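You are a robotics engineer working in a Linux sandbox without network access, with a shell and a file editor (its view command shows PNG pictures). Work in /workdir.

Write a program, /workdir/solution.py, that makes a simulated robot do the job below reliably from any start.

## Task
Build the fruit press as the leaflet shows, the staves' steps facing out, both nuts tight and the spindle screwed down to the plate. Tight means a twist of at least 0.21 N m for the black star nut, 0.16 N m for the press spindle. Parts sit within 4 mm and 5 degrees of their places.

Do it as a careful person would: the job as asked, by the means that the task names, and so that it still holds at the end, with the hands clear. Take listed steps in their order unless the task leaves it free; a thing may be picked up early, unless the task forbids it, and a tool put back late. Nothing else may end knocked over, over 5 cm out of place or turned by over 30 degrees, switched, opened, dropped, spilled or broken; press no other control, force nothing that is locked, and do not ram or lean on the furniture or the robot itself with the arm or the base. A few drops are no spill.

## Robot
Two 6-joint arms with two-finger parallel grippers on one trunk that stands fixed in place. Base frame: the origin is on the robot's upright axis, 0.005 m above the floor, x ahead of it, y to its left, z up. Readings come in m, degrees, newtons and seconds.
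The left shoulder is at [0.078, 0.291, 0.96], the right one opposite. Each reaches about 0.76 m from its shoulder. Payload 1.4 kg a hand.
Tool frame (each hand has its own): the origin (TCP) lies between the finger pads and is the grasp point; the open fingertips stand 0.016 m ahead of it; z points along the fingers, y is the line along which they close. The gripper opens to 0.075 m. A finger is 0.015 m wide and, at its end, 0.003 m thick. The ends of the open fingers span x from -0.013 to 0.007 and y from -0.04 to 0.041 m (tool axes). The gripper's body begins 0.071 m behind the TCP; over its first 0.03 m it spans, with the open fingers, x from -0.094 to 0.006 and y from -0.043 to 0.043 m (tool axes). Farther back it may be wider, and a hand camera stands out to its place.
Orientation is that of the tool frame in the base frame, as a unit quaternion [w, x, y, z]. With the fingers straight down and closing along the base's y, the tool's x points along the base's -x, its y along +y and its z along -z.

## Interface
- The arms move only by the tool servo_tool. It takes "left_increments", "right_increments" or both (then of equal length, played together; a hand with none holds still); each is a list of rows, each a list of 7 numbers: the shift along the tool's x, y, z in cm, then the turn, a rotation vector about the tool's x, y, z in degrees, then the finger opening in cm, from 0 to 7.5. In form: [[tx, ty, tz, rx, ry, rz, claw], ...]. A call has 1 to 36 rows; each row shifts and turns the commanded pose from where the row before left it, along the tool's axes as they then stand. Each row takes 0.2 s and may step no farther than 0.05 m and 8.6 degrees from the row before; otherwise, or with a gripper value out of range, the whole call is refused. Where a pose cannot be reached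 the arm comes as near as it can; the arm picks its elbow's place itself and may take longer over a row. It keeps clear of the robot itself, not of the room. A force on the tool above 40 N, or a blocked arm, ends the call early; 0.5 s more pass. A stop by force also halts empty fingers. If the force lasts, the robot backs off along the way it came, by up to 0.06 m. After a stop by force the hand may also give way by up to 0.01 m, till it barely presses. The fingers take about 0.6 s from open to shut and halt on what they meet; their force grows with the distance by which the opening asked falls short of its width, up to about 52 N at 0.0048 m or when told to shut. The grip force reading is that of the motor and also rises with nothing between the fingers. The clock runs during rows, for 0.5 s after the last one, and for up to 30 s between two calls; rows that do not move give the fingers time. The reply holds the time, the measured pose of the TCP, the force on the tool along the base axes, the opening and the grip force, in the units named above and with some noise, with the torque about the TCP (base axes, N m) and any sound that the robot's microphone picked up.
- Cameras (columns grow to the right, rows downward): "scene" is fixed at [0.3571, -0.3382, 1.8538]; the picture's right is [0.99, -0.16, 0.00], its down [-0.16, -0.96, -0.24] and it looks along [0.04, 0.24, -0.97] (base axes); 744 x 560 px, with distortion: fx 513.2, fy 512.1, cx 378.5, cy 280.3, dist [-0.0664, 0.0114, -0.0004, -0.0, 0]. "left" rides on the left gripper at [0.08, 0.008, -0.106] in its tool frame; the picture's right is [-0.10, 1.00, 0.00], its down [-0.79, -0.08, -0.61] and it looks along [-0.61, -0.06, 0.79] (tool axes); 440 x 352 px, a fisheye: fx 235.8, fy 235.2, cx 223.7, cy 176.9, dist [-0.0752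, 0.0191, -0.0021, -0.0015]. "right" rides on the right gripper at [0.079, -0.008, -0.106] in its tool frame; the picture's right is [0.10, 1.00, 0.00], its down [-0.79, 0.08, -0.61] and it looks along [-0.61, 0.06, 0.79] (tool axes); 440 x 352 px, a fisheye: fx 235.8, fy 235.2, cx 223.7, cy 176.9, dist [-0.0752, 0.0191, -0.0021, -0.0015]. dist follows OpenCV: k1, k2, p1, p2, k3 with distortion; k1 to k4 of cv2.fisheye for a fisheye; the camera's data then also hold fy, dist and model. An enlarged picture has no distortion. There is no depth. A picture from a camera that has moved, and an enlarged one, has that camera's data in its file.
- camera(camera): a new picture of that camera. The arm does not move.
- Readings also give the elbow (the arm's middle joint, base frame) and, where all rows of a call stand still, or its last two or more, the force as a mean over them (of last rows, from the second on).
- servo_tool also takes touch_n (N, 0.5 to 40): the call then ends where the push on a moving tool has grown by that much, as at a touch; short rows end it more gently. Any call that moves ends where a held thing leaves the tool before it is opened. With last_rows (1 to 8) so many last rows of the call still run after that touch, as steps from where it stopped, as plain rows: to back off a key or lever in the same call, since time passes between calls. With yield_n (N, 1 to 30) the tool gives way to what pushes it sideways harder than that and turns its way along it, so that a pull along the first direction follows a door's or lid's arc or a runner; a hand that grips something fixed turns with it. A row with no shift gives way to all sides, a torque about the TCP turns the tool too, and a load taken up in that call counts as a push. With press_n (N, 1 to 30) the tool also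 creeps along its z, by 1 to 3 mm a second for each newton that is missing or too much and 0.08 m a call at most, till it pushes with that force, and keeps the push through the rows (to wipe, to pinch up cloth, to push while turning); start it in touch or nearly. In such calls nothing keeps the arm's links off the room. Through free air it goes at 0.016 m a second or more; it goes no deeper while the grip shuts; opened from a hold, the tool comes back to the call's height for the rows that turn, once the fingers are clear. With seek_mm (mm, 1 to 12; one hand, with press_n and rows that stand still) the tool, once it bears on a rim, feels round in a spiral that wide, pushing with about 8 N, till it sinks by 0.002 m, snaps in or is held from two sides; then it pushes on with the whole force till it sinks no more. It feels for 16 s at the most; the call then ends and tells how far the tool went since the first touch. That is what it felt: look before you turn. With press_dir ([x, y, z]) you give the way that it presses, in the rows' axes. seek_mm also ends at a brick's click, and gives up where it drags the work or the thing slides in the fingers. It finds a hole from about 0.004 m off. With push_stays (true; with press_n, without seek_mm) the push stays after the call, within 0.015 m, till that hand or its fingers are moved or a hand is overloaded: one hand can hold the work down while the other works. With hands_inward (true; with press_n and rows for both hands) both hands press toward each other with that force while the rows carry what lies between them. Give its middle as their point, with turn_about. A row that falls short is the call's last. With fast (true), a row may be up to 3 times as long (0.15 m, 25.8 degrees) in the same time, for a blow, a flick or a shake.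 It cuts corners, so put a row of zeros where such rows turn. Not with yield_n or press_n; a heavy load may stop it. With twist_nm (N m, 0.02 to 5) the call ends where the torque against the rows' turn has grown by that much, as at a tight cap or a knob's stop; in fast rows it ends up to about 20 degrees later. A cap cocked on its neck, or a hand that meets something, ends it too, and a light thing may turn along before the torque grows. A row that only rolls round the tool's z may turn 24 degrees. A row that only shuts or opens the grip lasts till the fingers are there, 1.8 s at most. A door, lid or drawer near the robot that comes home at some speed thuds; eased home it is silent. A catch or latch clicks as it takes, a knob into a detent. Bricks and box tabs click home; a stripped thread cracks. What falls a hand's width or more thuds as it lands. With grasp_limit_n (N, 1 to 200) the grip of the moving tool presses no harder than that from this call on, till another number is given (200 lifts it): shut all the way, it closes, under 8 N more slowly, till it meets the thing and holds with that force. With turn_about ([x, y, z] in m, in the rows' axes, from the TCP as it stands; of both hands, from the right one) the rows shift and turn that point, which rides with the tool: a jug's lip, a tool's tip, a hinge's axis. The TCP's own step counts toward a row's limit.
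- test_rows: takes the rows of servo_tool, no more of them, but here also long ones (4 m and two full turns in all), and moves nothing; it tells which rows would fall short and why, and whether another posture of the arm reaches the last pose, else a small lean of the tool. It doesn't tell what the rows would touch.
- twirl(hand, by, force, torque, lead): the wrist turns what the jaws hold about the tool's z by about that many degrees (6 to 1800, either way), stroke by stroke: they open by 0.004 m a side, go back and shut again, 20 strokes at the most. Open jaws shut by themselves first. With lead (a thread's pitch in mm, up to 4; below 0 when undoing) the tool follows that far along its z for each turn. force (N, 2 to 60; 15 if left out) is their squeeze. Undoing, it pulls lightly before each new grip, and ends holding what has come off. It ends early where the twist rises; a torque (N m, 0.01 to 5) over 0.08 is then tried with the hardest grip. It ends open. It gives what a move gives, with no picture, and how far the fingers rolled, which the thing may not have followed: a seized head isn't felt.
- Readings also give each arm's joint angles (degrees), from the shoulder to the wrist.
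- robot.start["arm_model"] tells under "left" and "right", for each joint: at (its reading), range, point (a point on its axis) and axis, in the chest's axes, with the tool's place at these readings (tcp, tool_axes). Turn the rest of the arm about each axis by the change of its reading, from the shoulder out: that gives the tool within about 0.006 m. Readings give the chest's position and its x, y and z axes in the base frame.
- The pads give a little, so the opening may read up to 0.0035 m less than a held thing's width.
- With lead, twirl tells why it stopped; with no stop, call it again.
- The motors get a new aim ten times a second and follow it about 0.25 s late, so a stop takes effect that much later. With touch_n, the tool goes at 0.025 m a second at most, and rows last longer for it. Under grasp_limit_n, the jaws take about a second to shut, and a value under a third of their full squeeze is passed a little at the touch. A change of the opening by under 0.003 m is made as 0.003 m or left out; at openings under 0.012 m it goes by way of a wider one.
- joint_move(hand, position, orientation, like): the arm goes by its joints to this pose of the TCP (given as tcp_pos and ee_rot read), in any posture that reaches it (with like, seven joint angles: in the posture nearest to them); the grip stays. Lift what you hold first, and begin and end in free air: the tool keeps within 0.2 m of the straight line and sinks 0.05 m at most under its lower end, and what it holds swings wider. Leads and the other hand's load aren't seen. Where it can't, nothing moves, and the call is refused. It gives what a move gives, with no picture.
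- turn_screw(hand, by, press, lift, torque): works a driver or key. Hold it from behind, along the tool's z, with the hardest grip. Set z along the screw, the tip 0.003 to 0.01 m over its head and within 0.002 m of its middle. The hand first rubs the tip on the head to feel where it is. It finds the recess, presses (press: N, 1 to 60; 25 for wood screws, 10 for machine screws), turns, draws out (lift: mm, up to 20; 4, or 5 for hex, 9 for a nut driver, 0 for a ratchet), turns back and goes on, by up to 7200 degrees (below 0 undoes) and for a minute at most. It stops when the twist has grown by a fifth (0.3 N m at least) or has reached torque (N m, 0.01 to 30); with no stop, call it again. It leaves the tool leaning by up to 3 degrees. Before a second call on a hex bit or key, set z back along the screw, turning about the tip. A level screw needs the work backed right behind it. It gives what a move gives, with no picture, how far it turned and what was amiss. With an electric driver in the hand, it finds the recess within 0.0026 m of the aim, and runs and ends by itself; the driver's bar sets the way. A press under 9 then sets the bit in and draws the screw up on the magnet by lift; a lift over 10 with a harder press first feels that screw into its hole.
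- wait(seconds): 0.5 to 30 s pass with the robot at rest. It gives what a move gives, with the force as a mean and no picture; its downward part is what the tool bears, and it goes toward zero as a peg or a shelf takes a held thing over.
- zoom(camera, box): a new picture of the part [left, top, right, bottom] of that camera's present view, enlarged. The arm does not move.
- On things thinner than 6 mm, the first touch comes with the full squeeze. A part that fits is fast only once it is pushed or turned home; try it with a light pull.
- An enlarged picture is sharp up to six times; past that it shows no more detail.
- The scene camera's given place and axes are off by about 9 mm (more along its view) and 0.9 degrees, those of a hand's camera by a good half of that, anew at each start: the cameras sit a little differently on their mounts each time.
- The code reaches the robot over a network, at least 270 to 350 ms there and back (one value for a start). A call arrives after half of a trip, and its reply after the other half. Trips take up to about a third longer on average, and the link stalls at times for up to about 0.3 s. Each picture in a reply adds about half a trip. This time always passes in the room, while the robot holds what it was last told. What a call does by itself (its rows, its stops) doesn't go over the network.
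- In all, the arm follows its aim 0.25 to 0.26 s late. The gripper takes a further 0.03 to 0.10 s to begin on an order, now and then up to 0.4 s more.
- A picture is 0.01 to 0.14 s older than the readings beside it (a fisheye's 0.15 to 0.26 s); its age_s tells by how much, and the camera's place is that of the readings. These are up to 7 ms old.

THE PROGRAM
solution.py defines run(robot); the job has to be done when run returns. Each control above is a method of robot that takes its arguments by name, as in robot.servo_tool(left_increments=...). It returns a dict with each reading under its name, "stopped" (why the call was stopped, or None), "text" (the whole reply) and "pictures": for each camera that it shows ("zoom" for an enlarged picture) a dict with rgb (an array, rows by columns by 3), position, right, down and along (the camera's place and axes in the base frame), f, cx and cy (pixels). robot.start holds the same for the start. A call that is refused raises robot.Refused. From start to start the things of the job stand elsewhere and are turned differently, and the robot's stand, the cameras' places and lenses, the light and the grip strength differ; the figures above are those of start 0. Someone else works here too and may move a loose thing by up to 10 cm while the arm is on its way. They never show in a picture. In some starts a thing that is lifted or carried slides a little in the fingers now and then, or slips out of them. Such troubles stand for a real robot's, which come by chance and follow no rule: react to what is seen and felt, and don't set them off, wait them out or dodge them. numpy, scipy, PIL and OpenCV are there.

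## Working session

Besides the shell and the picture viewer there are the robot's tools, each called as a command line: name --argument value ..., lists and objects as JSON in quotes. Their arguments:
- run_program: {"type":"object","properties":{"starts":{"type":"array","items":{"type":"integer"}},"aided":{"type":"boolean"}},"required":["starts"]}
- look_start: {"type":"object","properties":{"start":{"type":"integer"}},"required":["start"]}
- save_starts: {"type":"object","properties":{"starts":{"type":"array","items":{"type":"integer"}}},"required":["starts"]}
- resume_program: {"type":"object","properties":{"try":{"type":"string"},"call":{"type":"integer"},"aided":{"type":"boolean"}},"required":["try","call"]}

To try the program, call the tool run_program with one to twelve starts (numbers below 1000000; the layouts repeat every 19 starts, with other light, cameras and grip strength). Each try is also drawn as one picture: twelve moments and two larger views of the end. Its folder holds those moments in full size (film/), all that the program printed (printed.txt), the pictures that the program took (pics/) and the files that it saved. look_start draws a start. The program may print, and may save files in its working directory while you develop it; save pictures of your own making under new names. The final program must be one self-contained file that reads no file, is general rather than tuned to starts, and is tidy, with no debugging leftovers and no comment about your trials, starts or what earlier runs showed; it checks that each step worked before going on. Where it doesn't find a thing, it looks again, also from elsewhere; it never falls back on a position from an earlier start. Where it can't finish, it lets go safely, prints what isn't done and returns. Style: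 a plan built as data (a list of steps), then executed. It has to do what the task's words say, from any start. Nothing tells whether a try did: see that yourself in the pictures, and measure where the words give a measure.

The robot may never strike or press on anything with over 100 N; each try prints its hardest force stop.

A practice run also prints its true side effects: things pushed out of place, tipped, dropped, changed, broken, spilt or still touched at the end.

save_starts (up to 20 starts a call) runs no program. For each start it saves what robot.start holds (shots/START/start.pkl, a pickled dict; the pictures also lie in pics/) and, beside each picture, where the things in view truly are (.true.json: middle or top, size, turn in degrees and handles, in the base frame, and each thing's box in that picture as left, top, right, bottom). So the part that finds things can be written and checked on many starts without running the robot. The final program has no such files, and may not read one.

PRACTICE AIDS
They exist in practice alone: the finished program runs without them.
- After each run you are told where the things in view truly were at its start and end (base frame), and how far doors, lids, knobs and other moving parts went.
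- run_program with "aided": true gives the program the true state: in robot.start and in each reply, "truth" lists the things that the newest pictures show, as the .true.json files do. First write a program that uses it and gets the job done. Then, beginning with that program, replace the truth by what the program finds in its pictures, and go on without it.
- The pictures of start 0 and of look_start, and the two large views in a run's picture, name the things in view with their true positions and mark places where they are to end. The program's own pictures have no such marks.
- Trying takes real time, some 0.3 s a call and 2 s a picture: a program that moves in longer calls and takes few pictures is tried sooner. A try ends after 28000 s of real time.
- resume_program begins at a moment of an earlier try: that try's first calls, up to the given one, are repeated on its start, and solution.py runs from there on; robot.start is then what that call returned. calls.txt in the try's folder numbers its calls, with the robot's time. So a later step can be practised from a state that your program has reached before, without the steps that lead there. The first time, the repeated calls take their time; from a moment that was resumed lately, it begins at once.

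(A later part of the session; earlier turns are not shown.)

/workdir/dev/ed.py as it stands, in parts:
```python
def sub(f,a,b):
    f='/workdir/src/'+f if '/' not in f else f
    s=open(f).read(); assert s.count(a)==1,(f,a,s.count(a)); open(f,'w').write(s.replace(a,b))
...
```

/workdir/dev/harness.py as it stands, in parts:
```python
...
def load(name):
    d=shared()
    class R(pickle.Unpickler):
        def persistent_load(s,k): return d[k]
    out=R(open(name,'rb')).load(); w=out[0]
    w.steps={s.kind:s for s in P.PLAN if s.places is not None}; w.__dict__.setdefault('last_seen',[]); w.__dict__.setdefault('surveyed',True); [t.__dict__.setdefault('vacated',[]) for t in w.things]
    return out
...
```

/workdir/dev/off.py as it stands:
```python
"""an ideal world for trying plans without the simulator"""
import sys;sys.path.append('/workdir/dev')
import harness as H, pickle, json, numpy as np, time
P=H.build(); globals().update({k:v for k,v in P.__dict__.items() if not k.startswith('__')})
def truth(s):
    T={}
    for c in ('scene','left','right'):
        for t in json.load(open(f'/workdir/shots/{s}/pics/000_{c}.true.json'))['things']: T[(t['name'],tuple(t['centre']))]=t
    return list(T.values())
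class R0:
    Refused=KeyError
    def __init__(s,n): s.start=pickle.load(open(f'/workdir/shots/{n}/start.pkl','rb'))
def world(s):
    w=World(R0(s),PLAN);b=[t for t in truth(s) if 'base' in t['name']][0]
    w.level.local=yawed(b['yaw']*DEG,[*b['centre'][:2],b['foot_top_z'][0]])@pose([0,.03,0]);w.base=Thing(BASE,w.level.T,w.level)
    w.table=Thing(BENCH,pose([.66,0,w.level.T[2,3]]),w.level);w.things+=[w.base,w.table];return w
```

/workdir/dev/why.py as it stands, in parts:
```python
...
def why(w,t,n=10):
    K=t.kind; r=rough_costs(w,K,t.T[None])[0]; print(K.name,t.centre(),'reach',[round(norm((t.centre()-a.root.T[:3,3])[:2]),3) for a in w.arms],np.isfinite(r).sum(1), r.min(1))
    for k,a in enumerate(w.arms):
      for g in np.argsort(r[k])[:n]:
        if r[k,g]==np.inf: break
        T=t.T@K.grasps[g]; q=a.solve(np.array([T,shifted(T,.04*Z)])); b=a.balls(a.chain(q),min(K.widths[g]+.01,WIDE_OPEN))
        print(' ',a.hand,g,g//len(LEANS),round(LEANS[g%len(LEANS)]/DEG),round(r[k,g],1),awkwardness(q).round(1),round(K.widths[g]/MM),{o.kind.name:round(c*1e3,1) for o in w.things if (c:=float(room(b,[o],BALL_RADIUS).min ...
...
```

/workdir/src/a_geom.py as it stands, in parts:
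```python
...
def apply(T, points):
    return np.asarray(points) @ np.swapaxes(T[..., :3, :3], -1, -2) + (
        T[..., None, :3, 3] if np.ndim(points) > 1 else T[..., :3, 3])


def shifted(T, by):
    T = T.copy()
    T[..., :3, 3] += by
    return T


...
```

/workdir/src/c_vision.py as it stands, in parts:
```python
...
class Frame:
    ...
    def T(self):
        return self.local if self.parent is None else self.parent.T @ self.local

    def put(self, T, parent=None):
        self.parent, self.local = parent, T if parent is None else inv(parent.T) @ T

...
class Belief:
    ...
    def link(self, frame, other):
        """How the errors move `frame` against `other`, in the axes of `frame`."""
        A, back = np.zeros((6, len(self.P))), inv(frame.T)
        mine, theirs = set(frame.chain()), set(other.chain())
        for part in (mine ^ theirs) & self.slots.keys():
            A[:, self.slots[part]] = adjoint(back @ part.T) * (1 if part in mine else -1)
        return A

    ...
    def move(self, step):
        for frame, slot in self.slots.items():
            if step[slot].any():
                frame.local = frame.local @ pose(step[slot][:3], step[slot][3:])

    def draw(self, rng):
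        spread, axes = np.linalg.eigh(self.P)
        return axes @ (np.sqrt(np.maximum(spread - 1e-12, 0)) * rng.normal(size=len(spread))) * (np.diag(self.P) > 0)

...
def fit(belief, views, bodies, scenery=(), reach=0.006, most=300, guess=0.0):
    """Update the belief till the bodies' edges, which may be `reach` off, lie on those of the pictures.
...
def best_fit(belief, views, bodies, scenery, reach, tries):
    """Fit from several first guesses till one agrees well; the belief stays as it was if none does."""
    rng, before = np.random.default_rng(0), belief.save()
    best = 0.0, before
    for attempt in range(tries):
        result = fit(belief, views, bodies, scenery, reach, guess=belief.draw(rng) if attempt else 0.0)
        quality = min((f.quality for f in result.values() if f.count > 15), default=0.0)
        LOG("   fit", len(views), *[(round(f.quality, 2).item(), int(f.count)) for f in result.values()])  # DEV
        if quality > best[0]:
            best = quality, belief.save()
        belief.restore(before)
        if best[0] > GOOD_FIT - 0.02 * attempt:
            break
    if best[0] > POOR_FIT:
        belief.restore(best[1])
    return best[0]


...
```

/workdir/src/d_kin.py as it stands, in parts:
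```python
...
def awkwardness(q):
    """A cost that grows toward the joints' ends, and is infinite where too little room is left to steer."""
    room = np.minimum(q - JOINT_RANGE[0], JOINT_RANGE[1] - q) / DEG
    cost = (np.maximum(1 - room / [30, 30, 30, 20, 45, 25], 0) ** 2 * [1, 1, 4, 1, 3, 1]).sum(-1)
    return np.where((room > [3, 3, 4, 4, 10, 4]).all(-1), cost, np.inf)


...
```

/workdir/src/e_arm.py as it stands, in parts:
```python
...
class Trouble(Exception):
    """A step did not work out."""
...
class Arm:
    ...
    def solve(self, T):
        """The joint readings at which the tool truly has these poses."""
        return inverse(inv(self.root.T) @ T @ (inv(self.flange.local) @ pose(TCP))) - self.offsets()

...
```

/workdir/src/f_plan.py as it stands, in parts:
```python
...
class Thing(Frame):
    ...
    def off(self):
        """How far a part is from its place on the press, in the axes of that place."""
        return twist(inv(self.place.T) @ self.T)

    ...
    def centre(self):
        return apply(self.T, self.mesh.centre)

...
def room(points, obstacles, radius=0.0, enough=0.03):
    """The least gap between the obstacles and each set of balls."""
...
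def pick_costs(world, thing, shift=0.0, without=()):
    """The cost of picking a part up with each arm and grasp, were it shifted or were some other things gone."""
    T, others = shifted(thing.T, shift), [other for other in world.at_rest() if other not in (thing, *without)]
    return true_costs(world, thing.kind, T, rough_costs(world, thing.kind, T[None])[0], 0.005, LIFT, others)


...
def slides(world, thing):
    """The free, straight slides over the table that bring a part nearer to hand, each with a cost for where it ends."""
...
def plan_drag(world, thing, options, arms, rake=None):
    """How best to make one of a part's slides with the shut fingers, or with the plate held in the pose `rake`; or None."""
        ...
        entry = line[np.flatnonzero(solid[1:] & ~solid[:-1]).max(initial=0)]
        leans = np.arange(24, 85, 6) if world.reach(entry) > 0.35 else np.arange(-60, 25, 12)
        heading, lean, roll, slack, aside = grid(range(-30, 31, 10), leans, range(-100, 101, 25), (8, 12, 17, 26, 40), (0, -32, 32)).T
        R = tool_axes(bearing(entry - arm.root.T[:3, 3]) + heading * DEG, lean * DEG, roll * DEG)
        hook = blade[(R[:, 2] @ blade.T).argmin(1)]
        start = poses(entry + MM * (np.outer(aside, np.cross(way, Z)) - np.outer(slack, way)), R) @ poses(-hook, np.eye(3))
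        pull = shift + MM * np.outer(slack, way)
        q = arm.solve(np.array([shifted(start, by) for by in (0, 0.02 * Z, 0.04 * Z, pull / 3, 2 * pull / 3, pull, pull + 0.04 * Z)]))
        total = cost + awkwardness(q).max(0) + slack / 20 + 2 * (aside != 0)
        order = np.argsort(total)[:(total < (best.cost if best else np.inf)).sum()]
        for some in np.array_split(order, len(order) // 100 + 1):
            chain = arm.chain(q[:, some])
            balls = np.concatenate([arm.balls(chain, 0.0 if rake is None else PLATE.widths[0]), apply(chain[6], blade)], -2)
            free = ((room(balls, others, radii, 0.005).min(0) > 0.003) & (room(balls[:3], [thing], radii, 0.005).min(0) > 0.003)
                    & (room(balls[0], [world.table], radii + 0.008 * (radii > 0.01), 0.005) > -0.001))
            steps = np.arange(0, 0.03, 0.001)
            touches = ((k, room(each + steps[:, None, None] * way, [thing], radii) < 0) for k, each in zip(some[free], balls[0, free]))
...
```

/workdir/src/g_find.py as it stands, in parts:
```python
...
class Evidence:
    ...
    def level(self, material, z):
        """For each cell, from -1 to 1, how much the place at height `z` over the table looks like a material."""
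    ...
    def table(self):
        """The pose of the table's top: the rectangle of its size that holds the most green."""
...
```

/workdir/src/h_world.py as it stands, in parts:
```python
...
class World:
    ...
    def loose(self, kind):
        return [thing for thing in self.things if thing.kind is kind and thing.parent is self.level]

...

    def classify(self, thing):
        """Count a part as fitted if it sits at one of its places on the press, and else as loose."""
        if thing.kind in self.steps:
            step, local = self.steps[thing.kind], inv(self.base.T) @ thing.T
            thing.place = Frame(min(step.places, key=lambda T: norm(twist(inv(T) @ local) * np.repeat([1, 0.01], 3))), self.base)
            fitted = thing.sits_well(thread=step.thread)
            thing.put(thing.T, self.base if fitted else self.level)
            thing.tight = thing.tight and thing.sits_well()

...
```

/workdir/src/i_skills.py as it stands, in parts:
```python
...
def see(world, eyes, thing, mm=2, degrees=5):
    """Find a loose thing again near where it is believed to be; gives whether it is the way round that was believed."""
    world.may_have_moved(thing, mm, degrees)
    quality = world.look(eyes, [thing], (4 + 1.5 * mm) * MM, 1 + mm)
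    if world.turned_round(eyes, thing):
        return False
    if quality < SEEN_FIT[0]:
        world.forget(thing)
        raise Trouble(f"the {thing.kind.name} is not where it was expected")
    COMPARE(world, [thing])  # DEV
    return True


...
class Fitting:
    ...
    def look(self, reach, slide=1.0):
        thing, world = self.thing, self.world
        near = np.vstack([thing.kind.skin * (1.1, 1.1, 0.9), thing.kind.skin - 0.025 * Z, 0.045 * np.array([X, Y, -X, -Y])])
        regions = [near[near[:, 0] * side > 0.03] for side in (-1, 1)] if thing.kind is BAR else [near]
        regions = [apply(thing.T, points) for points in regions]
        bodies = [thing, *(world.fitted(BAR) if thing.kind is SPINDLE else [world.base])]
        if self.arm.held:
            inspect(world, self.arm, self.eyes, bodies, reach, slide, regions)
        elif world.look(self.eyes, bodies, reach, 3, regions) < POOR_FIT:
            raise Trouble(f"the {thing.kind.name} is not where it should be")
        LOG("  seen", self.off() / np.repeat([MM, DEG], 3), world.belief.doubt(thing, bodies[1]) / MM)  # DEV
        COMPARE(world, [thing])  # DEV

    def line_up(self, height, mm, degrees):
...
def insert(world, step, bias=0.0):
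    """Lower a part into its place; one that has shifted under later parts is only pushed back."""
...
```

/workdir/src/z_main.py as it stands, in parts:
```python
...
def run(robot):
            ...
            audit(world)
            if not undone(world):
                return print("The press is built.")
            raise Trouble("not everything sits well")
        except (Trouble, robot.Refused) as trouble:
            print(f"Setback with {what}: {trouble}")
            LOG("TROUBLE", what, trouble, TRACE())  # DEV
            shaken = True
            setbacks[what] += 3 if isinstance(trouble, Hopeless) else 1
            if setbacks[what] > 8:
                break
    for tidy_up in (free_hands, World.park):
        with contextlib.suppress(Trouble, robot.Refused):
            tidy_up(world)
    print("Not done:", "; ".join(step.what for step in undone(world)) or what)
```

```bash
cd /workdir; ./lr 043_start1014 440 500 | tail -50; echo; ./lr 043_start1018 760 823 | tail -50
```

```text
440 CHECKPOINT step6 real 827 cpu 67 MB 326
440 base shift [0. 0. 0.] 8.77 0
440 plan stave 2.11 [(0), (5)] left 51 lean 54 3
447 ways round [61, 50] |1x 2 (0.83, 276)
447 settle [-2.5 4.43 -12.1 0.16 0.69 -0.02] 2.24
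448 settle [1.41 0.4 3.7 0.22 -1.62 -0.75] 1.07
449 settle [-0.29 1.27 -1.47 0.18 -0.66 -0.6 ] 0.65
451 settle [-1.06 0.83 -1.04 0.23 -0.07 -0. ] 1.11 |1x 1 (0.83, 265)
452 settle [-0.24 -0.83 -0.51 0.51 -0.3 -0.16] 0.63
453 gripped stave 51 36.0 34.9 0.00
456 in hand [0.88 -0.14 -0.21 0.1 -0.75 0. ] |1x 2 (0.84, 252)
459 watch 1.44 [((1.48), (79))] 0.36 0.20
462 seen [-4.13 -1.95 36.67 0.14 0.49 0.13] 0.58 |1x 3 (0.74, 357) (0.72, 346)
465 ways round [83, 70]
466 settle [-1.7 -1.56 -12.2 0.01 0.51 0.24] 6.11
467 settle [0.01 -1.97 -2.97 0.33 -0.65 -0.49] 3.50
468 settle [0. -0.17 -0.8 0.19 -0.43 0.49] 0.68
471 seen [-0.04 1.17 21.6 0.1 -0.32 -0.39] 0.58 |1x 3 (0.72, 260) (0.69, 265)
472 dipped [0.58 -0.41 13.49 -0.58 -0.46 -0.33]
473 dipped [0.78 -0.23 13.25 -0.59 -0.48 -0.35]
474 pushed 0 [0.12 3.55 13.83 1.28 0.01 -0.22]
477 seen [0.15 0.94 13.52 -0.27 -0.02 -0.12] 0.82 |1x 3 (0.68, 182) (0.68, 305)
478 pushed 1 [0.39 4.63 0.13 0.82 0.03 -0.17]
484 seen [1.73 30.01 -3.4 6.15 -0.07 -1.44] 10.43 |5x 3 (0.24, 11) (0.72, 347)
484 settle [-22.5 19.93 4.6 3.86 4.78 1.44] 38.13
485 settle [-10.82 7.74 -10.52 2.08 3.19 0.38] 19.07
486 settle [-4.99 3.8 -9.47 1.09 1.63 -0.03] 11.25
487 settle [-5.26 2.7 -11.5 1.02 1.57 -0. ] 12.20
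488 settle [-3.98 4.06 -9.53 0.77 1.22 0.15] 10.72
489 settle [-4.52 3.5 -9.62 0.76 1.29 0.06] 10.81
495 seen [-0.87 -5.52 16.69 4.17 0.29 0.24] 0.97 |3x 3 (0.68, 144) (0.7, 377)
495 settle [3.8 -4.1 -15.49 2.36 3.45 -0.24] 15.08
496 settle [-10.82 5.19 -14.39 1.31 4.02 -0.01] 19.52
497 settle [-10.73 4.68 -14.63 0.99 3.3 -0. ] 19.26
498 settle [-10.79 5. -14.68 0.95 3.34 -0.03] 19.46
499 settle [-11.69 3.31 -14.72 1.02 3.33 -0.13] 19.74
500 settle [-10.82 5.33 -14.95 1.05 3.42 0.05] 19.78

760 watch inf [((5.41), (7))] 0.59 0.94
769 seen [-3.14 3.61 42.09 -1.53 0.35 0.02] 1.45 |13x 3 (0.33, 306) (0.65, 199)
772 ways round [33, 24]
773 settle [3.68 4.75 3.44 0.61 -0.59 0.42] 7.70
774 settle [-0.38 1.92 -1.65 -0.4 0.07 0.24] 3.08
775 settle [0.76 -0.23 0.05 -0.62 -0.22 -0.09] 1.21
776 settle [-0.29 -0.52 -0.18 -1.01 0.15 0.27] 1.07
779 seen [1.77 -1.01 21.1 -0.45 1.14 -1.48] 1.49 |1x 3 (0.72, 110) (0.66, 195)
779 settle [3.08 0.76 -0.05 -0.84 0.18 1.48] 4.68
780 settle [0.27 0.32 -0.64 -0.37 -0.14 0.11] 0.88
783 seen [-0.67 0.42 21.65 -0.15 0.62 -0.38] 1.51 |1x 3 (0.72, 111) (0.66, 186)
784 dipped [1.18 -0.68 18.58 -0.22 0.16 -0.31]
785 dipped [0.43 -1.96 17.87 -0.14 0.12 -0.18]
786 pushed 0 [-5.05 15.29 17.2 3.57 1.76 -1.62]
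789 seen [0.04 1.24 15.04 -3.97 -0.78 -2.87] 2.98 |1x 3 (0.83, 127) (0.65, 170)
790 pushed 1 [-0.53 4.51 -1. 0.64 -0.08 -0.38]
793 seen [1.85 0.65 -1.3 -1.16 -0.96 -1.51] 4.14 |1x 3 (0.84, 55) (0.68, 179)
793 settle [1.08 1.64 2.5 -0.35 -1.47 1.51] 3.67
794 settle [1.03 2.23 2.6 -0.09 -0.85 0.36] 3.83
795 settle [1.26 1.24 1.02 0.3 -0.5 0.64] 2.47
796 settle [1. 0.25 0.87 0.25 -0.42 0.56] 1.60
797 settle [0.89 0.83 0.69 0.36 -0.45 0.52] 1.75
798 settle [0.67 0.86 0.73 0.37 -0.45 0.54] 1.63
801 seen [1.84 1.13 0.48 0.42 -0.76 -1.09] 4.00 |1x 3 (0.77, 41) (0.67, 176)
801 settle [0.78 2.02 0.72 0.8 -0.35 1.09] 3.00
802 settle [0.64 2.89 0.75 0.81 -0.42 1.1 ] 3.93
803 settle [0.25 3.97 0.66 0.81 -0.42 1.22] 5.16
804 settle [0.69 3.09 1.17 0.83 -0.86 0.62] 4.22
805 settle [0.81 1.28 1.45 0.71 -0.85 0.46] 2.45
806 settle [0.92 1.42 1.52 0.65 -0.83 0.51] 2.64
809 seen [1.69 1.05 -0.26 0.4 -1. -1.27] 3.93 |1x 3 (0.81, 51) (0.71, 176)
809 settle [0.71 1.86 1.46 0.92 -0.56 1.27] 3.10
810 settle [0.53 2.17 2.41 1.28 -0.43 0.44] 3.64
811 settle [1.25 1.49 -0.75 0.9 -0.64 0.22] 2.67
812 settle [1.23 1.67 -0.09 0.76 -0.79 0.09] 2.74
813 settle [1. 1.61 0.02 0.4 -0.51 0.52] 2.46
814 settle [0.93 2.62 0.44 0.13 -0.31 1.02] 3.60
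817 seen [1.93 3.54 0.89 0.97 -0.09 -1.2 ] 3.87 |1x 3 (0.76, 49) (0.7, 181)
822 seen [1.87 3.42 0. 0.11 -0.02 -3.43] 1.48 |1x 3 (0.84, 61) (0.69, 172)
823 gripped stave 452 36.5 34.7 0.00
```

```bash
cd /workdir; grep -n "^\[48[1-4] " runs/043_start1014/log.txt | cut -c1-200 | head -20; grep -n "^\[76[0-9] " runs/043_start1018/log.txt | cut -c1-200 | head -30; cat dev/why.py; cat dev/t.py | head -40
```

```text
372:[481 721]    fit 3 (0.29, 114) (0.71, 311)
373:[481 721]    fit 3 (0.54, 88) (0.72, 309)
374:[484 721]    fit 3 (0.43, 81) (0.73, 335)
375:[484 721]    fit 3 (0.43, 81) (0.73, 333)
376:[484 721]    fit 3 (0.24, 11) (0.72, 347)
377:[484 721]   seen [ 1.73 30.01 -3.4   6.15 -0.07 -1.44] 10.43
378:[484 721]    settle [-22.5   19.93   4.6    3.86   4.78   1.44] 38.131
609:[760 1376]   watch inf [(np.float64(5.4163502698321935), np.int64(7))] 0.597 0.948
610:[763 1376]    fit 3 (0.55, 397) (0.61, 190)
611:[763 1376]    fit 3 (0.55, 393) (0.6, 191)
612:[766 1376]    fit 3 (0.55, 368) (0.61, 194)
613:[766 1376]    fit 3 (0.41, 401) (0.64, 192)
614:[766 1376]    fit 3 (0.56, 368) (0.61, 192)
615:[766 1376]    fit 3 (0.56, 370) (0.57, 192)
616:[766 1376]    fit 3 (0.55, 370) (0.6, 190)
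617:[769 1376]    fit 3 (0.53, 369) (0.58, 200)
618:[769 1376]    fit 3 (0.47, 344) (0.57, 197)
619:[769 1376]    fit 3 (0.49, 374) (0.62, 199)
620:[769 1376]    fit 3 (0.48, 353) (0.63, 201)
621:[769 1376]    fit 3 (0.48, 343) (0.58, 201)
622:[769 1376]    fit 3 (0.33, 306) (0.65, 199)
623:[769 1376]   seen [-3.14  3.61 42.09 -1.53  0.35  0.02] 1.459
from off import *
def why(w,t,n=10):
    K=t.kind; r=rough_costs(w,K,t.T[None])[0]; print(K.name,t.centre(),'reach',[round(norm((t.centre()-a.root.T[:3,3])[:2]),3) for a in w.arms],np.isfinite(r).sum(1), r.min(1))
    for k,a in enumerate(w.arms):
      for g in np.argsort(r[k])[:n]:
        if r[k,g]==np.inf: break
        T=t.T@K.grasps[g]; q=a.solve(np.array([T,shifted(T,.04*Z)])); b=a.balls(a.chain(q),min(K.widths[g]+.01,WIDE_OPEN))
        print(' ',a.hand,g,g//len(LEANS),round(LEANS[g%len(LEANS)]/DEG),round(r[k,g],1),awkwardness(q).round(1),round(K.widths[g]/MM),{o.kind.name:round(c*1e3,1) for o in w.things if (c:=float(room(b,[o],BALL_RADIUS).min()))<0.001})
if __name__=='__main__':
    w=H.load(sys.argv[1])[0]
    for t in w.loose(STAVE): why(w,t)
import glob,re,numpy as np,sys
rows=[]
for f in sorted(glob.glob('/workdir/runs/%s*/log.txt'%sys.argv[1])):
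    L=open(f,errors='ignore').read().split('\n'); kind=None; fits=[]; pushed=False; watch=''
    for l in L:
        if 'gripped' in l: kind=l.split('gripped ')[1][:5]
        if 'watch' in l: watch=re.sub(r'np.int64|np.float64|(?<=\.\d\d)\d+','',l.split('watch')[1])
        if ' fit ' in l: fits.append(re.findall(r'\(([\d.]+), (\d+)\)',l))
        if 'pushed' in l: pushed=True; fits=[]
        if ' seen ' in l and pushed:
            pushed=False; v=np.array(re.findall(r'-?\d+\.?\d*',l.split('seen')[1]),float)
            if v[2]<3: rows.append((kind,v[6],int(fits[0][0][1]),float(fits[0][0][0]),len(fits),v[:3],f.split('/')[-2][-4:],l.split()[0],watch))
import collections
for k in collections.Counter(r[0] for r in rows):
    R=[r for r in rows if r[0]==k]; print(k,len(R),'doubt',np.percentile([r[1] for r in R],[50,90,100]).round(1),'count',np.percentile([r[2] for r in R],[0,10,50]))
for r in sorted(rows,key=lambda r:-r[1])[:12]: print(*r)
```

```bash
cd /workdir/dev; cat > /tmp/e1.py <<'EOF'
import sys; sys.path.insert(0,'/workdir/dev')
from ed import *
sub('c_vision.py','''    best = 0.0, before
    for attempt in range(tries):
        result = fit(belief, views, bodies, scenery, reach, guess=belief.draw(rng) if attempt else 0.0)
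        quality = min((f.quality for f in result.values() if f.count > 15), default=0.0)
''','''    best, counts = (0.0, before), None
    for attempt in range(tries):
        result = fit(belief, views, bodies, scenery, reach, guess=belief.draw(rng) if attempt else 0.0)
        counts = counts or [f.count for f in result.values()]
        quality = min((f.quality * min(2 * f.count / count, 1) for f, count in zip(result.values(), counts)
                       if max(f.count, count) > 15), default=0.0)
''')
sub('c_vision.py','''    """Fit from several first guesses till one agrees well; the belief stays as it was if none does."""
''','''    """Fit from several first guesses till one agrees well without hiding a body; the belief stays as it was if none does."""
''')
sub('c_vision.py','''    def draw(self, rng):
''','''    def observe(self, A, step, spread):
        """Take in that the errors, seen through the rows A, come to `step`, give or take `spread`."""
        gain = self.P @ A.T @ inv(A @ self.P @ A.T + spread ** 2 * np.eye(len(A)))
        self.move(gain @ step)
        self.P = self.P - gain @ A @ self.P

    def draw(self, rng):
''')
sub('i_skills.py','''            raise Trouble(f"the {thing.kind.name} is not where it should be")
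''','''            raise Trouble(f"the {thing.kind.name} is not where it should be")
        if thing.kind is STAVE and abs(self.off()[2]) < 0.008:  # this deep, its foot can only be in the pocket
            world.belief.observe(world.belief.link(thing, world.base)[:2], -self.off()[:2], 0.0015)
''')
sub('h_world.py','''    def classify(self, thing):
        """Count a part as fitted if it sits at one of its places on the press, and else as loose."""
        if thing.kind in self.steps:
''','''    def keep_on_table(self, thing):
        sunk = self.table.T[2, 3] - apply(thing.T, thing.mesh.points)[:, 2].min()
        thing.put(shifted(thing.T, max(sunk - 0.5 * MM, 0) * Z), thing.parent)

    def classify(self, thing):
        """Count a part as fitted if it sits at one of its places on the press, and else as loose."""
        if thing.kind in self.steps:
            self.keep_on_table(thing)
''')
sub('i_skills.py','''        raise Trouble(f"the {thing.kind.name} is not where it was expected")
''','''        raise Trouble(f"the {thing.kind.name} is not where it was expected")
    world.keep_on_table(thing)
''')
sub('f_plan.py','''slack / 20 + 2 * (aside != 0)''','''(slack / 20) ** (1 if rake is None else 2) + 2 * (aside != 0)''')
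sub('z_main.py','''3 if isinstance(trouble, Hopeless) else 1
            if setbacks[what] > 8:''','''5 if isinstance(trouble, Hopeless) else 1
            if setbacks[what] >= 15:''')
EOF
python /tmp/e1.py; cat off.py; cat > /tmp/t3.py <<'EOF'
import sys; sys.path.insert(0,'/workdir/dev')
from why import *
w=H.load('/workdir/runs/043_start1018/ck/1039_1846.5_step8.pkl')[0]
for t in w.loose(STAVE):
    w.classify(t); why(w,t,6); print(pick_costs(w,t).min())
EOF
python /tmp/t3.py
```

```text
"""an ideal world for trying plans without the simulator"""
import sys;sys.path.append('/workdir/dev')
import harness as H, pickle, json, numpy as np, time
P=H.build(); globals().update({k:v for k,v in P.__dict__.items() if not k.startswith('__')})
def truth(s):
    T={}
    for c in ('scene','left','right'):
        for t in json.load(open(f'/workdir/shots/{s}/pics/000_{c}.true.json'))['things']: T[(t['name'],tuple(t['centre']))]=t
    return list(T.values())
class R0:
    Refused=KeyError
    def __init__(s,n): s.start=pickle.load(open(f'/workdir/shots/{n}/start.pkl','rb'))
def world(s):
    w=World(R0(s),PLAN);b=[t for t in truth(s) if 'base' in t['name']][0]
    w.level.local=yawed(b['yaw']*DEG,[*b['centre'][:2],b['foot_top_z'][0]])@pose([0,.03,0]);w.base=Thing(BASE,w.level.T,w.level)
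    w.table=Thing(BENCH,pose([.66,0,w.level.T[2,3]]),w.level);w.things+=[w.base,w.table];return w
stave [0.63 0.06 0.75] reach [np.float64(0.62), np.float64(0.683)] [42 13] [2.5 2.6]
  left 146 7 54 2.5 [0. 0.] 21 {'base': -26.3, 'table': -38.5}
  left 147 7 60 2.5 [0. 0.] 21 {'base': -25.0, 'table': -34.7}
  left 150 7 78 2.5 [0. 0.] 21 {'base': -19.0, 'table': -23.6, 'rack': -13.0}
  left 151 7 84 2.5 [0. 0.] 21 {'base': -19.8, 'table': -20.3, 'rack': -21.7}
  left 148 7 66 2.5 [0. 0.] 21 {'base': -25.9, 'table': -30.9, 'rack': 0.9}
  left 149 7 72 2.5 [0. 0.] 21 {'base': -22.2, 'table': -27.2, 'rack': -4.2}
  right 1284 67 42 2.6 [0.1 0.2] 36 {'base': -21.4, 'stave': -0.6, 'cup': -34.3}
  right 146 7 54 2.8 [0.3 0.3] 21 {'base': -26.3, 'table': -38.5}
  right 147 7 60 3.0 [0.5 0.5] 21 {'base': -25.0, 'table': -34.7}
  right 620 32 48 4.3 [0.3 0.2] 18 {'base': -26.4, 'table': -38.5, 'cup': -0.3}
  right 642 33 66 4.3 [0.3 0.3] 18 {'base': -31.0, 'table': -38.0, 'rack': -0.9}
  right 621 32 54 4.4 [0.4 0.3] 18 {'base': -24.3, 'table': -34.7}
inf
```

```bash
cd /workdir/dev; cat > /tmp/t3.py <<'EOF'
import sys; sys.path.insert(0,'/workdir/dev')
from why import *
w=H.load('/workdir/runs/043_start1018/ck/1039_1846.5_step8.pkl')[0]
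for t in w.loose(STAVE):
    print(t.T, w.table.T[2,3], w.level.T[2,3], apply(t.T,t.mesh.points)[:,2].min())
    w.classify(t); print(t.T); why(w,t,30); print(pick_costs(w,t).min())
    print(apply(inv(w.base.T),t.centre()))
    o=slides(w,t); print(o[:5]); print(plan_drag(w,t,o,w.arms))
EOF
python /tmp/t3.py | cut -c1-170
```

```text
[[-0.79  0.04 -0.61  0.66]
 [ 0.61  0.02 -0.79  0.1 ]
 [-0.02 -1.   -0.04  0.75]
 [ 0.    0.    0.    1.  ]] 0.7451177490038589 0.7451177490038589 0.7418085567357383
[[-0.79  0.04 -0.61  0.66]
 [ 0.61  0.02 -0.79  0.1 ]
 [-0.02 -1.   -0.04  0.75]
 [ 0.    0.    0.    1.  ]]
stave [0.63 0.06 0.75] reach [np.float64(0.62), np.float64(0.683)] [42 13] [2.5 2.6]
  left 146 7 54 2.5 [0. 0.] 21 {'base': -26.3, 'table': -38.5}
  left 147 7 60 2.5 [0. 0.] 21 {'base': -25.0, 'table': -34.7}
  left 150 7 78 2.5 [0. 0.] 21 {'base': -19.0, 'table': -23.6, 'rack': -13.0}
  left 151 7 84 2.5 [0. 0.] 21 {'base': -19.8, 'table': -20.3, 'rack': -21.7}
  left 148 7 66 2.5 [0. 0.] 21 {'base': -25.9, 'table': -30.9, 'rack': 0.9}
  left 149 7 72 2.5 [0. 0.] 21 {'base': -22.2, 'table': -27.2, 'rack': -4.2}
  left 624 32 72 4.0 [0. 0.] 18 {'base': -20.1, 'table': -23.3, 'rack': -9.7}
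  left 623 32 66 4.0 [0. 0.] 18 {'base': -22.1, 'table': -27.0, 'rack': -1.0}
  left 224 11 66 4.0 [0. 0.] 28 {'base': -24.8, 'table': -20.4}
  left 227 11 84 4.0 [0. 0.] 28 {'base': -18.4, 'table': -15.5, 'rack': -18.3}
  left 625 32 78 4.0 [0. 0.] 18 {'base': -22.2, 'table': -19.8, 'rack': -18.0}
  left 626 32 84 4.0 [0. 0.] 18 {'base': -23.4, 'table': -16.5, 'rack': -21.5}
  left 622 32 60 4.0 [0. 0.] 18 {'base': -25.9, 'table': -30.8}
  left 621 32 54 4.0 [0. 0.] 18 {'base': -24.3, 'table': -34.7}
  left 225 11 72 4.0 [0. 0.] 28 {'base': -25.0, 'table': -15.6, 'rack': -2.4}
  left 226 11 78 4.0 [0. 0.] 28 {'base': -19.1, 'table': -15.6, 'rack': -11.0}
  left 223 11 60 4.0 [0. 0.] 28 {'base': -24.1, 'table': -25.6}
  left 222 11 54 4.0 [0. 0.] 28 {'base': -26.6, 'table': -30.9}
  left 607 31 84 4.0 [0. 0.] 18 {'base': -14.3, 'table': -5.2, 'rack': -20.0}
  left 606 31 78 4.0 [0. 0.] 18 {'base': -19.2, 'table': -5.2, 'rack': -17.8}
  left 604 31 66 4.0 [0. 0.] 18 {'base': -24.3, 'table': -15.7, 'rack': -0.1}
  left 605 31 72 4.0 [0. 0.] 18 {'base': -24.3, 'table': -10.4, 'rack': -8.8}
  left 602 31 54 4.0 [0. 0.] 18 {'base': -25.6, 'table': -26.9}
  left 603 31 60 4.0 [0. 0.] 18 {'base': -25.4, 'table': -21.3}
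  left 620 32 48 4.0 [0. 0.] 18 {'base': -26.4, 'table': -38.5, 'cup': -0.3}
  left 221 11 48 4.0 [0. 0.] 28 {'base': -24.2, 'table': -36.5, 'stave': -3.8, 'cup': -0.2}
  left 601 31 48 4.0 [0. 0.] 18 {'base': -25.0, 'table': -32.6, 'cup': -0.5}
  left 642 33 66 4.0 [0. 0.] 18 {'base': -31.0, 'table': -38.0, 'rack': -0.9}
  left 643 33 72 4.0 [0. 0.] 18 {'base': -27.9, 'table': -36.1, 'rack': -11.7}
  left 644 33 78 4.0 [0. 0.] 18 {'base': -25.5, 'table': -34.3, 'rack': -24.5}
  right 1284 67 42 2.6 [0.1 0.2] 36 {'base': -21.4, 'stave': -0.6, 'cup': -34.3}
  right 146 7 54 2.8 [0.3 0.3] 21 {'base': -26.3, 'table': -38.5}
  right 147 7 60 3.0 [0.5 0.5] 21 {'base': -25.0, 'table': -34.7}
  right 620 32 48 4.3 [0.3 0.2] 18 {'base': -26.4, 'table': -38.5, 'cup': -0.3}
  right 642 33 66 4.3 [0.3 0.3] 18 {'base': -31.0, 'table': -38.0, 'rack': -0.9}
  right 621 32 54 4.4 [0.4 0.3] 18 {'base': -24.3, 'table': -34.7}
  right 1474 77 42 4.5 [0.5 0.7] 48 {'base': -8.3, 'rack': -10.2}
  right 622 32 60 4.5 [0.5 0.5] 18 {'base': -25.9, 'table': -30.8}
  right 599 31 36 4.6 [0.6 0.6] 18 {'base': -26.6, 'table': -43.9, 'stave': -8.5, 'cup': -12.9}
  right 600 31 42 4.7 [0.7 0.7] 18 {'base': -25.4, 'table': -38.2, 'cup': -1.4}
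  right 643 33 72 4.7 [0.7 0.7] 18 {'base': -27.9, 'table': -36.1, 'rack': -11.7}
  right 644 33 78 5.4 [1.4 1.4] 18 {'base': -25.5, 'table': -34.3, 'rack': -24.5}
  right 1398 73 42 6.8 [1.8 2.6] 60 {'base': -11.0, 'rack': -11.9}
inf
[-0.18 -0.01  0.01]
[]
None
```

```bash
cd /workdir; ls runs/043_start1018 runs/043_start1018/film
```

```text
runs/043_start1018:
calls.txt
ck
film
film.png
log.txt
o
pics
printed.txt
raw.txt
solution.py
src

runs/043_start1018/film:
00_0s.png
01_51s.png
02_103s.png
03_170s.png
04_282s.png
05_446s.png
06_704s.png
07_924s.png
08_1140s.png
09_1346s.png
10_1660s.png
11_1985s.png
```

```bash
cd /workdir/dev; cat > /tmp/t3.py <<'EOF'
import sys; sys.path.insert(0,'/workdir/dev')
from why import *
np.set_printoptions(precision=4,suppress=True,linewidth=200)
w=H.load('/workdir/runs/043_start1018/ck/1039_1846.5_step8.pkl')[0]
for t in w.loose(STAVE):
    w.classify(t); print(t.T, w.table.T[2,3])
    K=STAVE
    tools=t.T@K.grasps
    for k,a in enumerate(w.arms):
        aw=awkwardness(a.solve(tools))
        low=room(apply(tools, BALL_PLACE[KEY_BALLS]), [w.table], BALL_RADIUS[KEY_BALLS])
        for fam in range(38,len(tools)//len(LEANS)):
            s=slice(fam*len(LEANS),(fam+1)*len(LEANS))
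            if np.isfinite(aw[s]).any() and (tools[s,2,2]<0.2).all(): print(a.hand,fam,round(K.widths[s][0]/MM),K.costs[s][0],[(round(LEANS[i]/DEG),round(aw[s][i],1).item(),round(low[s][i]/MM,1).item()) for i in np.flatnonzero(np.isfinite(aw[s]))])
EOF
python /tmp/t3.py | cut -c1-220
```

```text
[[-0.7935  0.0366 -0.6075  0.66  ]
 [ 0.6084  0.0221 -0.7933  0.1026]
 [-0.0156 -0.9991 -0.0398  0.754 ]
 [ 0.      0.      0.      1.    ]] 0.7451177490038589
left 73 60 5.0 [(36, 0.4, 2.0), (42, 0.0, 2.0), (48, 0.0, -4.1), (54, 0.0, -20.2), (60, 0.0, -36.1), (66, 0.0, -51.8), (72, 0.0, -67.1), (78, 0.0, -82.0), (84, 0.0, -91.7)]
left 75 60 5.0 [(36, 1.3, 3.6), (42, 0.0, 3.6), (48, 0.0, -2.5), (54, 0.0, -18.6), (60, 0.0, -34.5), (66, 0.0, -50.2), (72, 0.0, -65.5), (78, 0.0, -80.4), (84, 0.0, -94.6)]
left 77 48 4.0 [(48, 1.6, -4.3), (54, 0.3, -20.4), (60, 0.2, -36.4), (66, 0.4, -52.0), (72, 0.6, -67.3), (78, 0.8, -82.2), (84, 1.0, -96.4)]
left 79 48 4.0 [(48, 1.8, -2.7), (54, 0.2, -18.8), (60, 0.1, -34.8), (66, 0.2, -50.4), (72, 0.4, -65.7), (78, 0.6, -80.6), (84, 0.7, -94.8)]
left 84 60 5.0 [(66, 1.8, -43.0), (72, 1.2, -58.6), (78, 1.2, -73.8), (84, 1.6, -88.5)]
left 88 8 1.5 [(-24, 0.1, -29.2), (-18, 0.0, -30.1), (-12, 0.0, -30.9), (-6, 0.1, -31.7), (0, 0.2, -32.5), (6, 0.3, -33.4), (12, 0.4, -34.2), (18, 0.5, -34.9), (24, 0.6, -31.6), (30, 0.6, -31.7), (36, 0.6, -31.7), (42, 0
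left 89 8 1.5 [(-24, 0.2, -26.0), (-18, 0.3, -25.4), (-12, 0.4, -24.7), (-6, 0.5, -27.4), (0, 0.5, -32.1), (6, 0.5, -35.0), (12, 0.4, -34.3), (18, 0.3, -33.5), (24, 0.2, -32.7), (30, 0.2, -31.8), (36, 0.4, -31.0), (42, 0
right 63 8 1.5 [(72, 3.7, -36.1), (78, 0.5, -36.8), (84, 0.2, -37.4)]
right 65 36 1.5 [(48, 0.1, -3.8), (54, 0.0, -19.9), (60, 0.0, -35.9), (66, 0.0, -51.5), (72, 0.0, -66.8), (78, 0.0, -81.7), (84, 0.0, -96.0)]
right 67 36 2.5 [(42, 0.1, 1.4), (48, 0.0, -4.6), (54, 0.0, -20.7), (60, 0.0, -36.7), (66, 0.0, -52.3), (72, 0.0, -67.6), (78, 0.0, -82.5), (84, 0.0, -96.8)]
right 69 36 2.5 [(54, 0.3, -18.9), (60, 0.0, -34.8), (66, 0.0, -50.5), (72, 0.0, -65.8), (78, 0.0, -80.7), (84, 0.0, -94.9)]
right 71 36 2.5 [(60, 1.2, -33.9), (66, 0.1, -49.5), (72, 0.0, -64.9), (78, 0.0, -79.7), (84, 0.0, -94.0)]
right 73 60 5.0 [(42, 1.8, 2.0), (48, 0.0, -4.1), (54, 0.0, -20.2), (60, 0.0, -36.1), (66, 0.0, -51.8), (72, 0.0, -67.1), (78, 0.0, -82.0), (84, 0.0, -91.7)]
right 75 60 5.0 [(54, 2.2, -18.6), (60, 0.1, -34.5), (66, 0.0, -50.2), (72, 0.0, -65.5), (78, 0.0, -80.4), (84, 0.0, -94.6)]
right 77 48 4.0 [(42, 0.5, 2.0), (48, 0.0, -4.3), (54, 0.0, -20.4), (60, 0.0, -36.4), (66, 0.0, -52.0), (72, 0.0, -67.3), (78, 0.0, -82.2), (84, 0.0, -96.4)]
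right 79 48 4.0 [(54, 0.4, -18.8), (60, 0.0, -34.8), (66, 0.0, -50.4), (72, 0.0, -65.7), (78, 0.0, -80.6), (84, 0.0, -94.8)]
right 81 48 4.0 [(54, 0.5, -19.0), (60, 0.0, -35.0), (66, 0.0, -50.6), (72, 0.0, -66.0), (78, 0.1, -80.9), (84, 0.1, -95.2)]
right 83 48 4.0 [(72, 1.2, -64.4), (78, 0.7, -79.3), (84, 0.9, -93.6)]
right 88 8 1.5 [(30, 3.3, -31.7), (36, 0.5, -31.7), (42, 0.2, -31.6), (48, 0.1, -31.4), (54, 0.1, -31.2), (60, 0.1, -30.9), (66, 0.1, -35.6), (72, 0.1, -39.2), (78, 0.1, -39.3), (84, 0.1, -39.3)]
right 89 8 1.5 [(-24, 0.2, -26.0), (-18, 0.6, -25.4), (-12, 1.2, -24.7), (-6, 2.5, -27.4)]
```

View /workdir/runs/043_start1018/film/11_1985s.png

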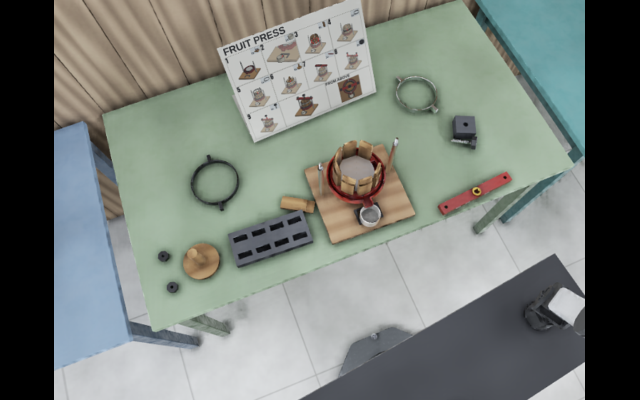

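```bash
cd /workdir/dev; cat > /tmp/t4.py <<'EOF'
import sys,os; sys.path.insert(0,'/workdir/dev')
from off import *
S=sorted(int(s) for s in os.listdir('/workdir/shots') if s.isdigit())
print(len(S))
rows=[]
for s in S:
    T=truth(s); sh=np.array([[.06,.3],[.06,-.3]])
    st=[(round(min(norm(np.array(t['centre'][:2])-sh,axis=1)),3).item(),round(t['centre'][2]-min(x['foot_top_z'][0] for x in T if 'base' in x['name']),3)) for t in T if 'stave' in t['name'] and 'rack' not in t['name']]
    st.sort(reverse=True)
    rows.append((s%19,s,st[:3]))
for r in sorted(rows):
    if r[2] and r[2][0][0]>0.70: print(r)
print(sorted(set(t['name'] for t in truth(8))))
EOF
python /tmp/t4.py | cut -c1-220; sed -n 1,83p ../src/d_kin.py
```

```text
96
(1, 1, [(0.732, 0.048), (0.573, 0.048), (0.554, 0.048)])
(2, 21, [(0.731, 0.047), (0.584, 0.047), (0.503, 0.047)])
(6, 25, [(0.728, 0.048), (0.709, 0.048), (0.507, 0.048)])
(6, 44, [(0.769, 0.047), (0.763, 0.047), (0.523, 0.047)])
(6, 63, [(0.705, 0.047), (0.667, 0.047), (0.667, 0.047)])
(6, 82, [(0.705, 0.048), (0.656, 0.048), (0.454, 0.048)])
(6, 101, [(0.705, 0.048), (0.667, 0.048), (0.667, 0.048)])
(6, 139, [(0.705, 0.048), (0.667, 0.048), (0.667, 0.048)])
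(6, 158, [(0.705, 0.048), (0.667, 0.048), (0.667, 0.048)])
(6, 177, [(0.705, 0.047), (0.667, 0.047), (0.667, 0.047)])
(6, 196, [(0.705, 0.047), (0.667, 0.047), (0.667, 0.047)])
(6, 215, [(0.705, 0.048), (0.667, 0.048), (0.667, 0.048)])
(6, 234, [(0.705, 0.047), (0.667, 0.047), (0.667, 0.047)])
(6, 253, [(0.769, 0.048), (0.763, 0.048), (0.523, 0.048)])
(7, 7, [(0.792, 0.048), (0.767, 0.048), (0.698, 0.048)])
(7, 26, [(0.781, 0.047), (0.775, 0.047), (0.684, 0.047)])
(7, 45, [(0.792, 0.048), (0.767, 0.048), (0.698, 0.048)])
(7, 83, [(0.792, 0.048), (0.767, 0.048), (0.698, 0.048)])
(7, 121, [(0.792, 0.048), (0.767, 0.048), (0.698, 0.048)])
(7, 140, [(0.86, 0.047), (0.837, 0.047), (0.767, 0.047)])
(7, 159, [(0.792, 0.047), (0.767, 0.047), (0.698, 0.047)])
(7, 235, [(0.86, 0.047), (0.837, 0.047), (0.767, 0.047)])
(8, 8, [(0.798, 0.047), (0.704, 0.047), (0.661, 0.047)])
(8, 27, [(0.798, 0.048), (0.705, 0.048), (0.661, 0.048)])
(8, 46, [(0.798, 0.048), (0.705, 0.048), (0.661, 0.048)])
(8, 65, [(0.798, 0.047), (0.704, 0.047), (0.661, 0.047)])
(11, 11, [(0.702, 0.048), (0.566, 0.048), (0.544, 0.048)])
(11, 30, [(0.702, 0.048), (0.566, 0.048), (0.544, 0.048)])
(11, 49, [(0.739, 0.047), (0.601, 0.047), (0.6, 0.047)])
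(11, 68, [(0.702, 0.047), (0.566, 0.047), (0.544, 0.047)])
(13, 13, [(0.728, 0.048), (0.635, 0.048), (0.52, 0.048)])
(13, 32, [(0.728, 0.048), (0.635, 0.048), (0.52, 0.048)])
(13, 51, [(0.728, 0.047), (0.635, 0.047), (0.52, 0.047)])
(13, 70, [(0.728, 0.048), (0.635, 0.048), (0.52, 0.048)])
(17, 17, [(0.723, 0.048), (0.489, 0.048), (0.484, 0.048)])
(17, 36, [(0.723, 0.047), (0.489, 0.047), (0.484, 0.047)])
(17, 55, [(0.723, 0.048), (0.489, 0.048), (0.484, 0.048)])
(17, 74, [(0.723, 0.048), (0.489, 0.048), (0.484, 0.048)])
(18, 18, [(0.749, 0.047), (0.542, 0.047), (0.51, 0.047)])
(18, 37, [(0.775, 0.048), (0.59, 0.048), (0.548, 0.048)])
(18, 56, [(0.748, 0.047), (0.542, 0.047), (0.51, 0.047)])
(18, 75, [(0.749, 0.048), (0.542, 0.048), (0.51, 0.048)])
['black star nut', 'fruit press base', 'narrow steel hoop', 'oak pressing plate', 'oak stave', 'red crossbar', 'white juice cup', 'wide black hoop']


# ---------------------------------------------------------------- kinematics, in the frame of an arm's shoulder

SHOULDER = {"left": np.array([0.06, 0.3, 0.957]), "right": np.array([0.06, -0.3, 0.957])}
READING_ROOT = {hand: pose([*place[:2], 0.96]) for hand, place in SHOULDER.items()}
MIRROR = {"left": np.array([-1, 1, 1, 1, -1, -1]), "right": np.ones(6)}
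READING_ZERO = np.array([0, 0, 0, 0, 90, 0]) * DEG
JOINT_RANGE = np.array([[-140, -85, 20, -89, -89, -119], [140, 115, 172, 89, 89, 119]]) * DEG
OFFSET, UPPER, FORE, FORE_BEND, WRIST = 0.02, 0.264, 0.25225, 13.76 * DEG, 0.074
TCP = np.array([0.044, 0, 0.1663])
JOINT_AXES = (2, 1, 1, 1, 0, 2)
JOINT_PLACES = np.array([0 * Z, OFFSET * X, UPPER * Z, FORE * rot(-FORE_BEND * Y)[:, 2], WRIST * Z, 0 * Z])


def links(q):
    """The poses of the six links and of the tool."""
    T, out = np.eye(4), []
    for axis, place, angle in zip(JOINT_AXES, JOINT_PLACES, np.moveaxis(q, -1, 0)):
        T = T @ poses(place, axis_turn(axis, angle))
        out.append(T)
    return np.array(out + [T @ pose(TCP)])


def forward(q):
    return links(q)[-1]


def jacobian(chain, point):
    """How a point that rides on the tool shifts and turns with each joint."""
    axes = chain[range(6), :3, JOINT_AXES]
    return np.c_[np.cross(axes, point - chain[:6, :3, 3]), axes].T


def inverse(T):
    """Joint angles for tool poses; a pose out of reach gives an elbow at the end of its range."""
    R = T[..., :3, :3]
    centre = T[..., :3, 3] - R @ TCP
    yaw = bearing(centre)
    R = axis_turn(2, -yaw) @ R
    total = np.arctan2(R[..., 0, 2], R[..., 2, 2]) % (2 * np.pi)
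    swing = -np.arcsin(np.clip(R[..., 1, 2], -1, 1))
    roll = np.arctan2(R[..., 1, 0], R[..., 1, 1])
    out = norm(centre[..., :2], axis=-1) - OFFSET - WRIST * np.sin(total)
    up = centre[..., 2] - WRIST * np.cos(total)
    bend = np.arccos(np.clip((out ** 2 + up ** 2 - UPPER ** 2 - FORE ** 2) / (2 * UPPER * FORE), -1, np.cos(JOINT_RANGE[0, 2] - FORE_BEND)))
    shoulder = np.arctan2(out, up) - np.arctan2(FORE * np.sin(bend), UPPER + FORE * np.cos(bend))
    elbow = bend + FORE_BEND
    return np.stack([yaw, shoulder, elbow, total - shoulder - elbow, swing, roll], -1)


def in_range(q):
    return ((q > JOINT_RANGE[0] + DEG) & (q < JOINT_RANGE[1] - DEG)).all()


def awkwardness(q):
    """A cost that grows toward the joints' ends, and is infinite where too little room is left to steer."""
    room = np.minimum(q - JOINT_RANGE[0], JOINT_RANGE[1] - q) / DEG
    cost = (np.maximum(1 - room / [30, 30, 30, 20, 45, 25], 0) ** 2 * [1, 1, 4, 1, 3, 1]).sum(-1)
    return np.where((room > [3, 3, 4, 4, 10, 4]).all(-1), cost, np.inf)


def weight_torque(q):
    chain = links(q)
    masses = ((1, 1.3, JOINT_PLACES[2] / 2), (2, 1.0, JOINT_PLACES[3] / 2), (3, 0.45, JOINT_PLACES[4] / 2),
              (5, 1.15, (0.007, 0, 0.066)))
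    return sum(-9.81 * mass * jacobian(chain, apply(chain[k], at))[2] * (np.arange(6) <= k) for k, mass, at in masses)


def read_pose(reading, hand):
    w, x, y, z = reading[hand + "_ee_rot"]
    return pose(reading[hand + "_tcp_pos"], Rotation.from_quat([x, y, z, w]).as_matrix())


def read_joints(reading, hand):
    """The motors' angles, sharpened with the finer readings of the tool's and the elbow's places."""
    q = (np.delete(reading[hand + "_joint angles"], 2) * DEG - READING_ZERO) * MIRROR[hand]
    chain, T = READING_ROOT[hand] @ links(q), read_pose(reading, hand)
    tool, elbow = chain[6, :3, 3], chain[2, :3, 3]
    J = np.vstack([jacobian(chain, tool), jacobian(chain, elbow)[:3] * (np.arange(6) < 2), np.eye(6)])
    miss = np.r_[T[:3, 3] - tool, rotvec(T[:3, :3] @ chain[6, :3, :3].T), reading[hand + "_elbow"] - elbow, np.zeros(6)]
    weight = 1 / np.repeat([0.1, 0.9, 0.3, 0.6, 0.6], 3)
    return q + np.linalg.lstsq(J * weight[:, None], miss * weight, rcond=None)[0]
```

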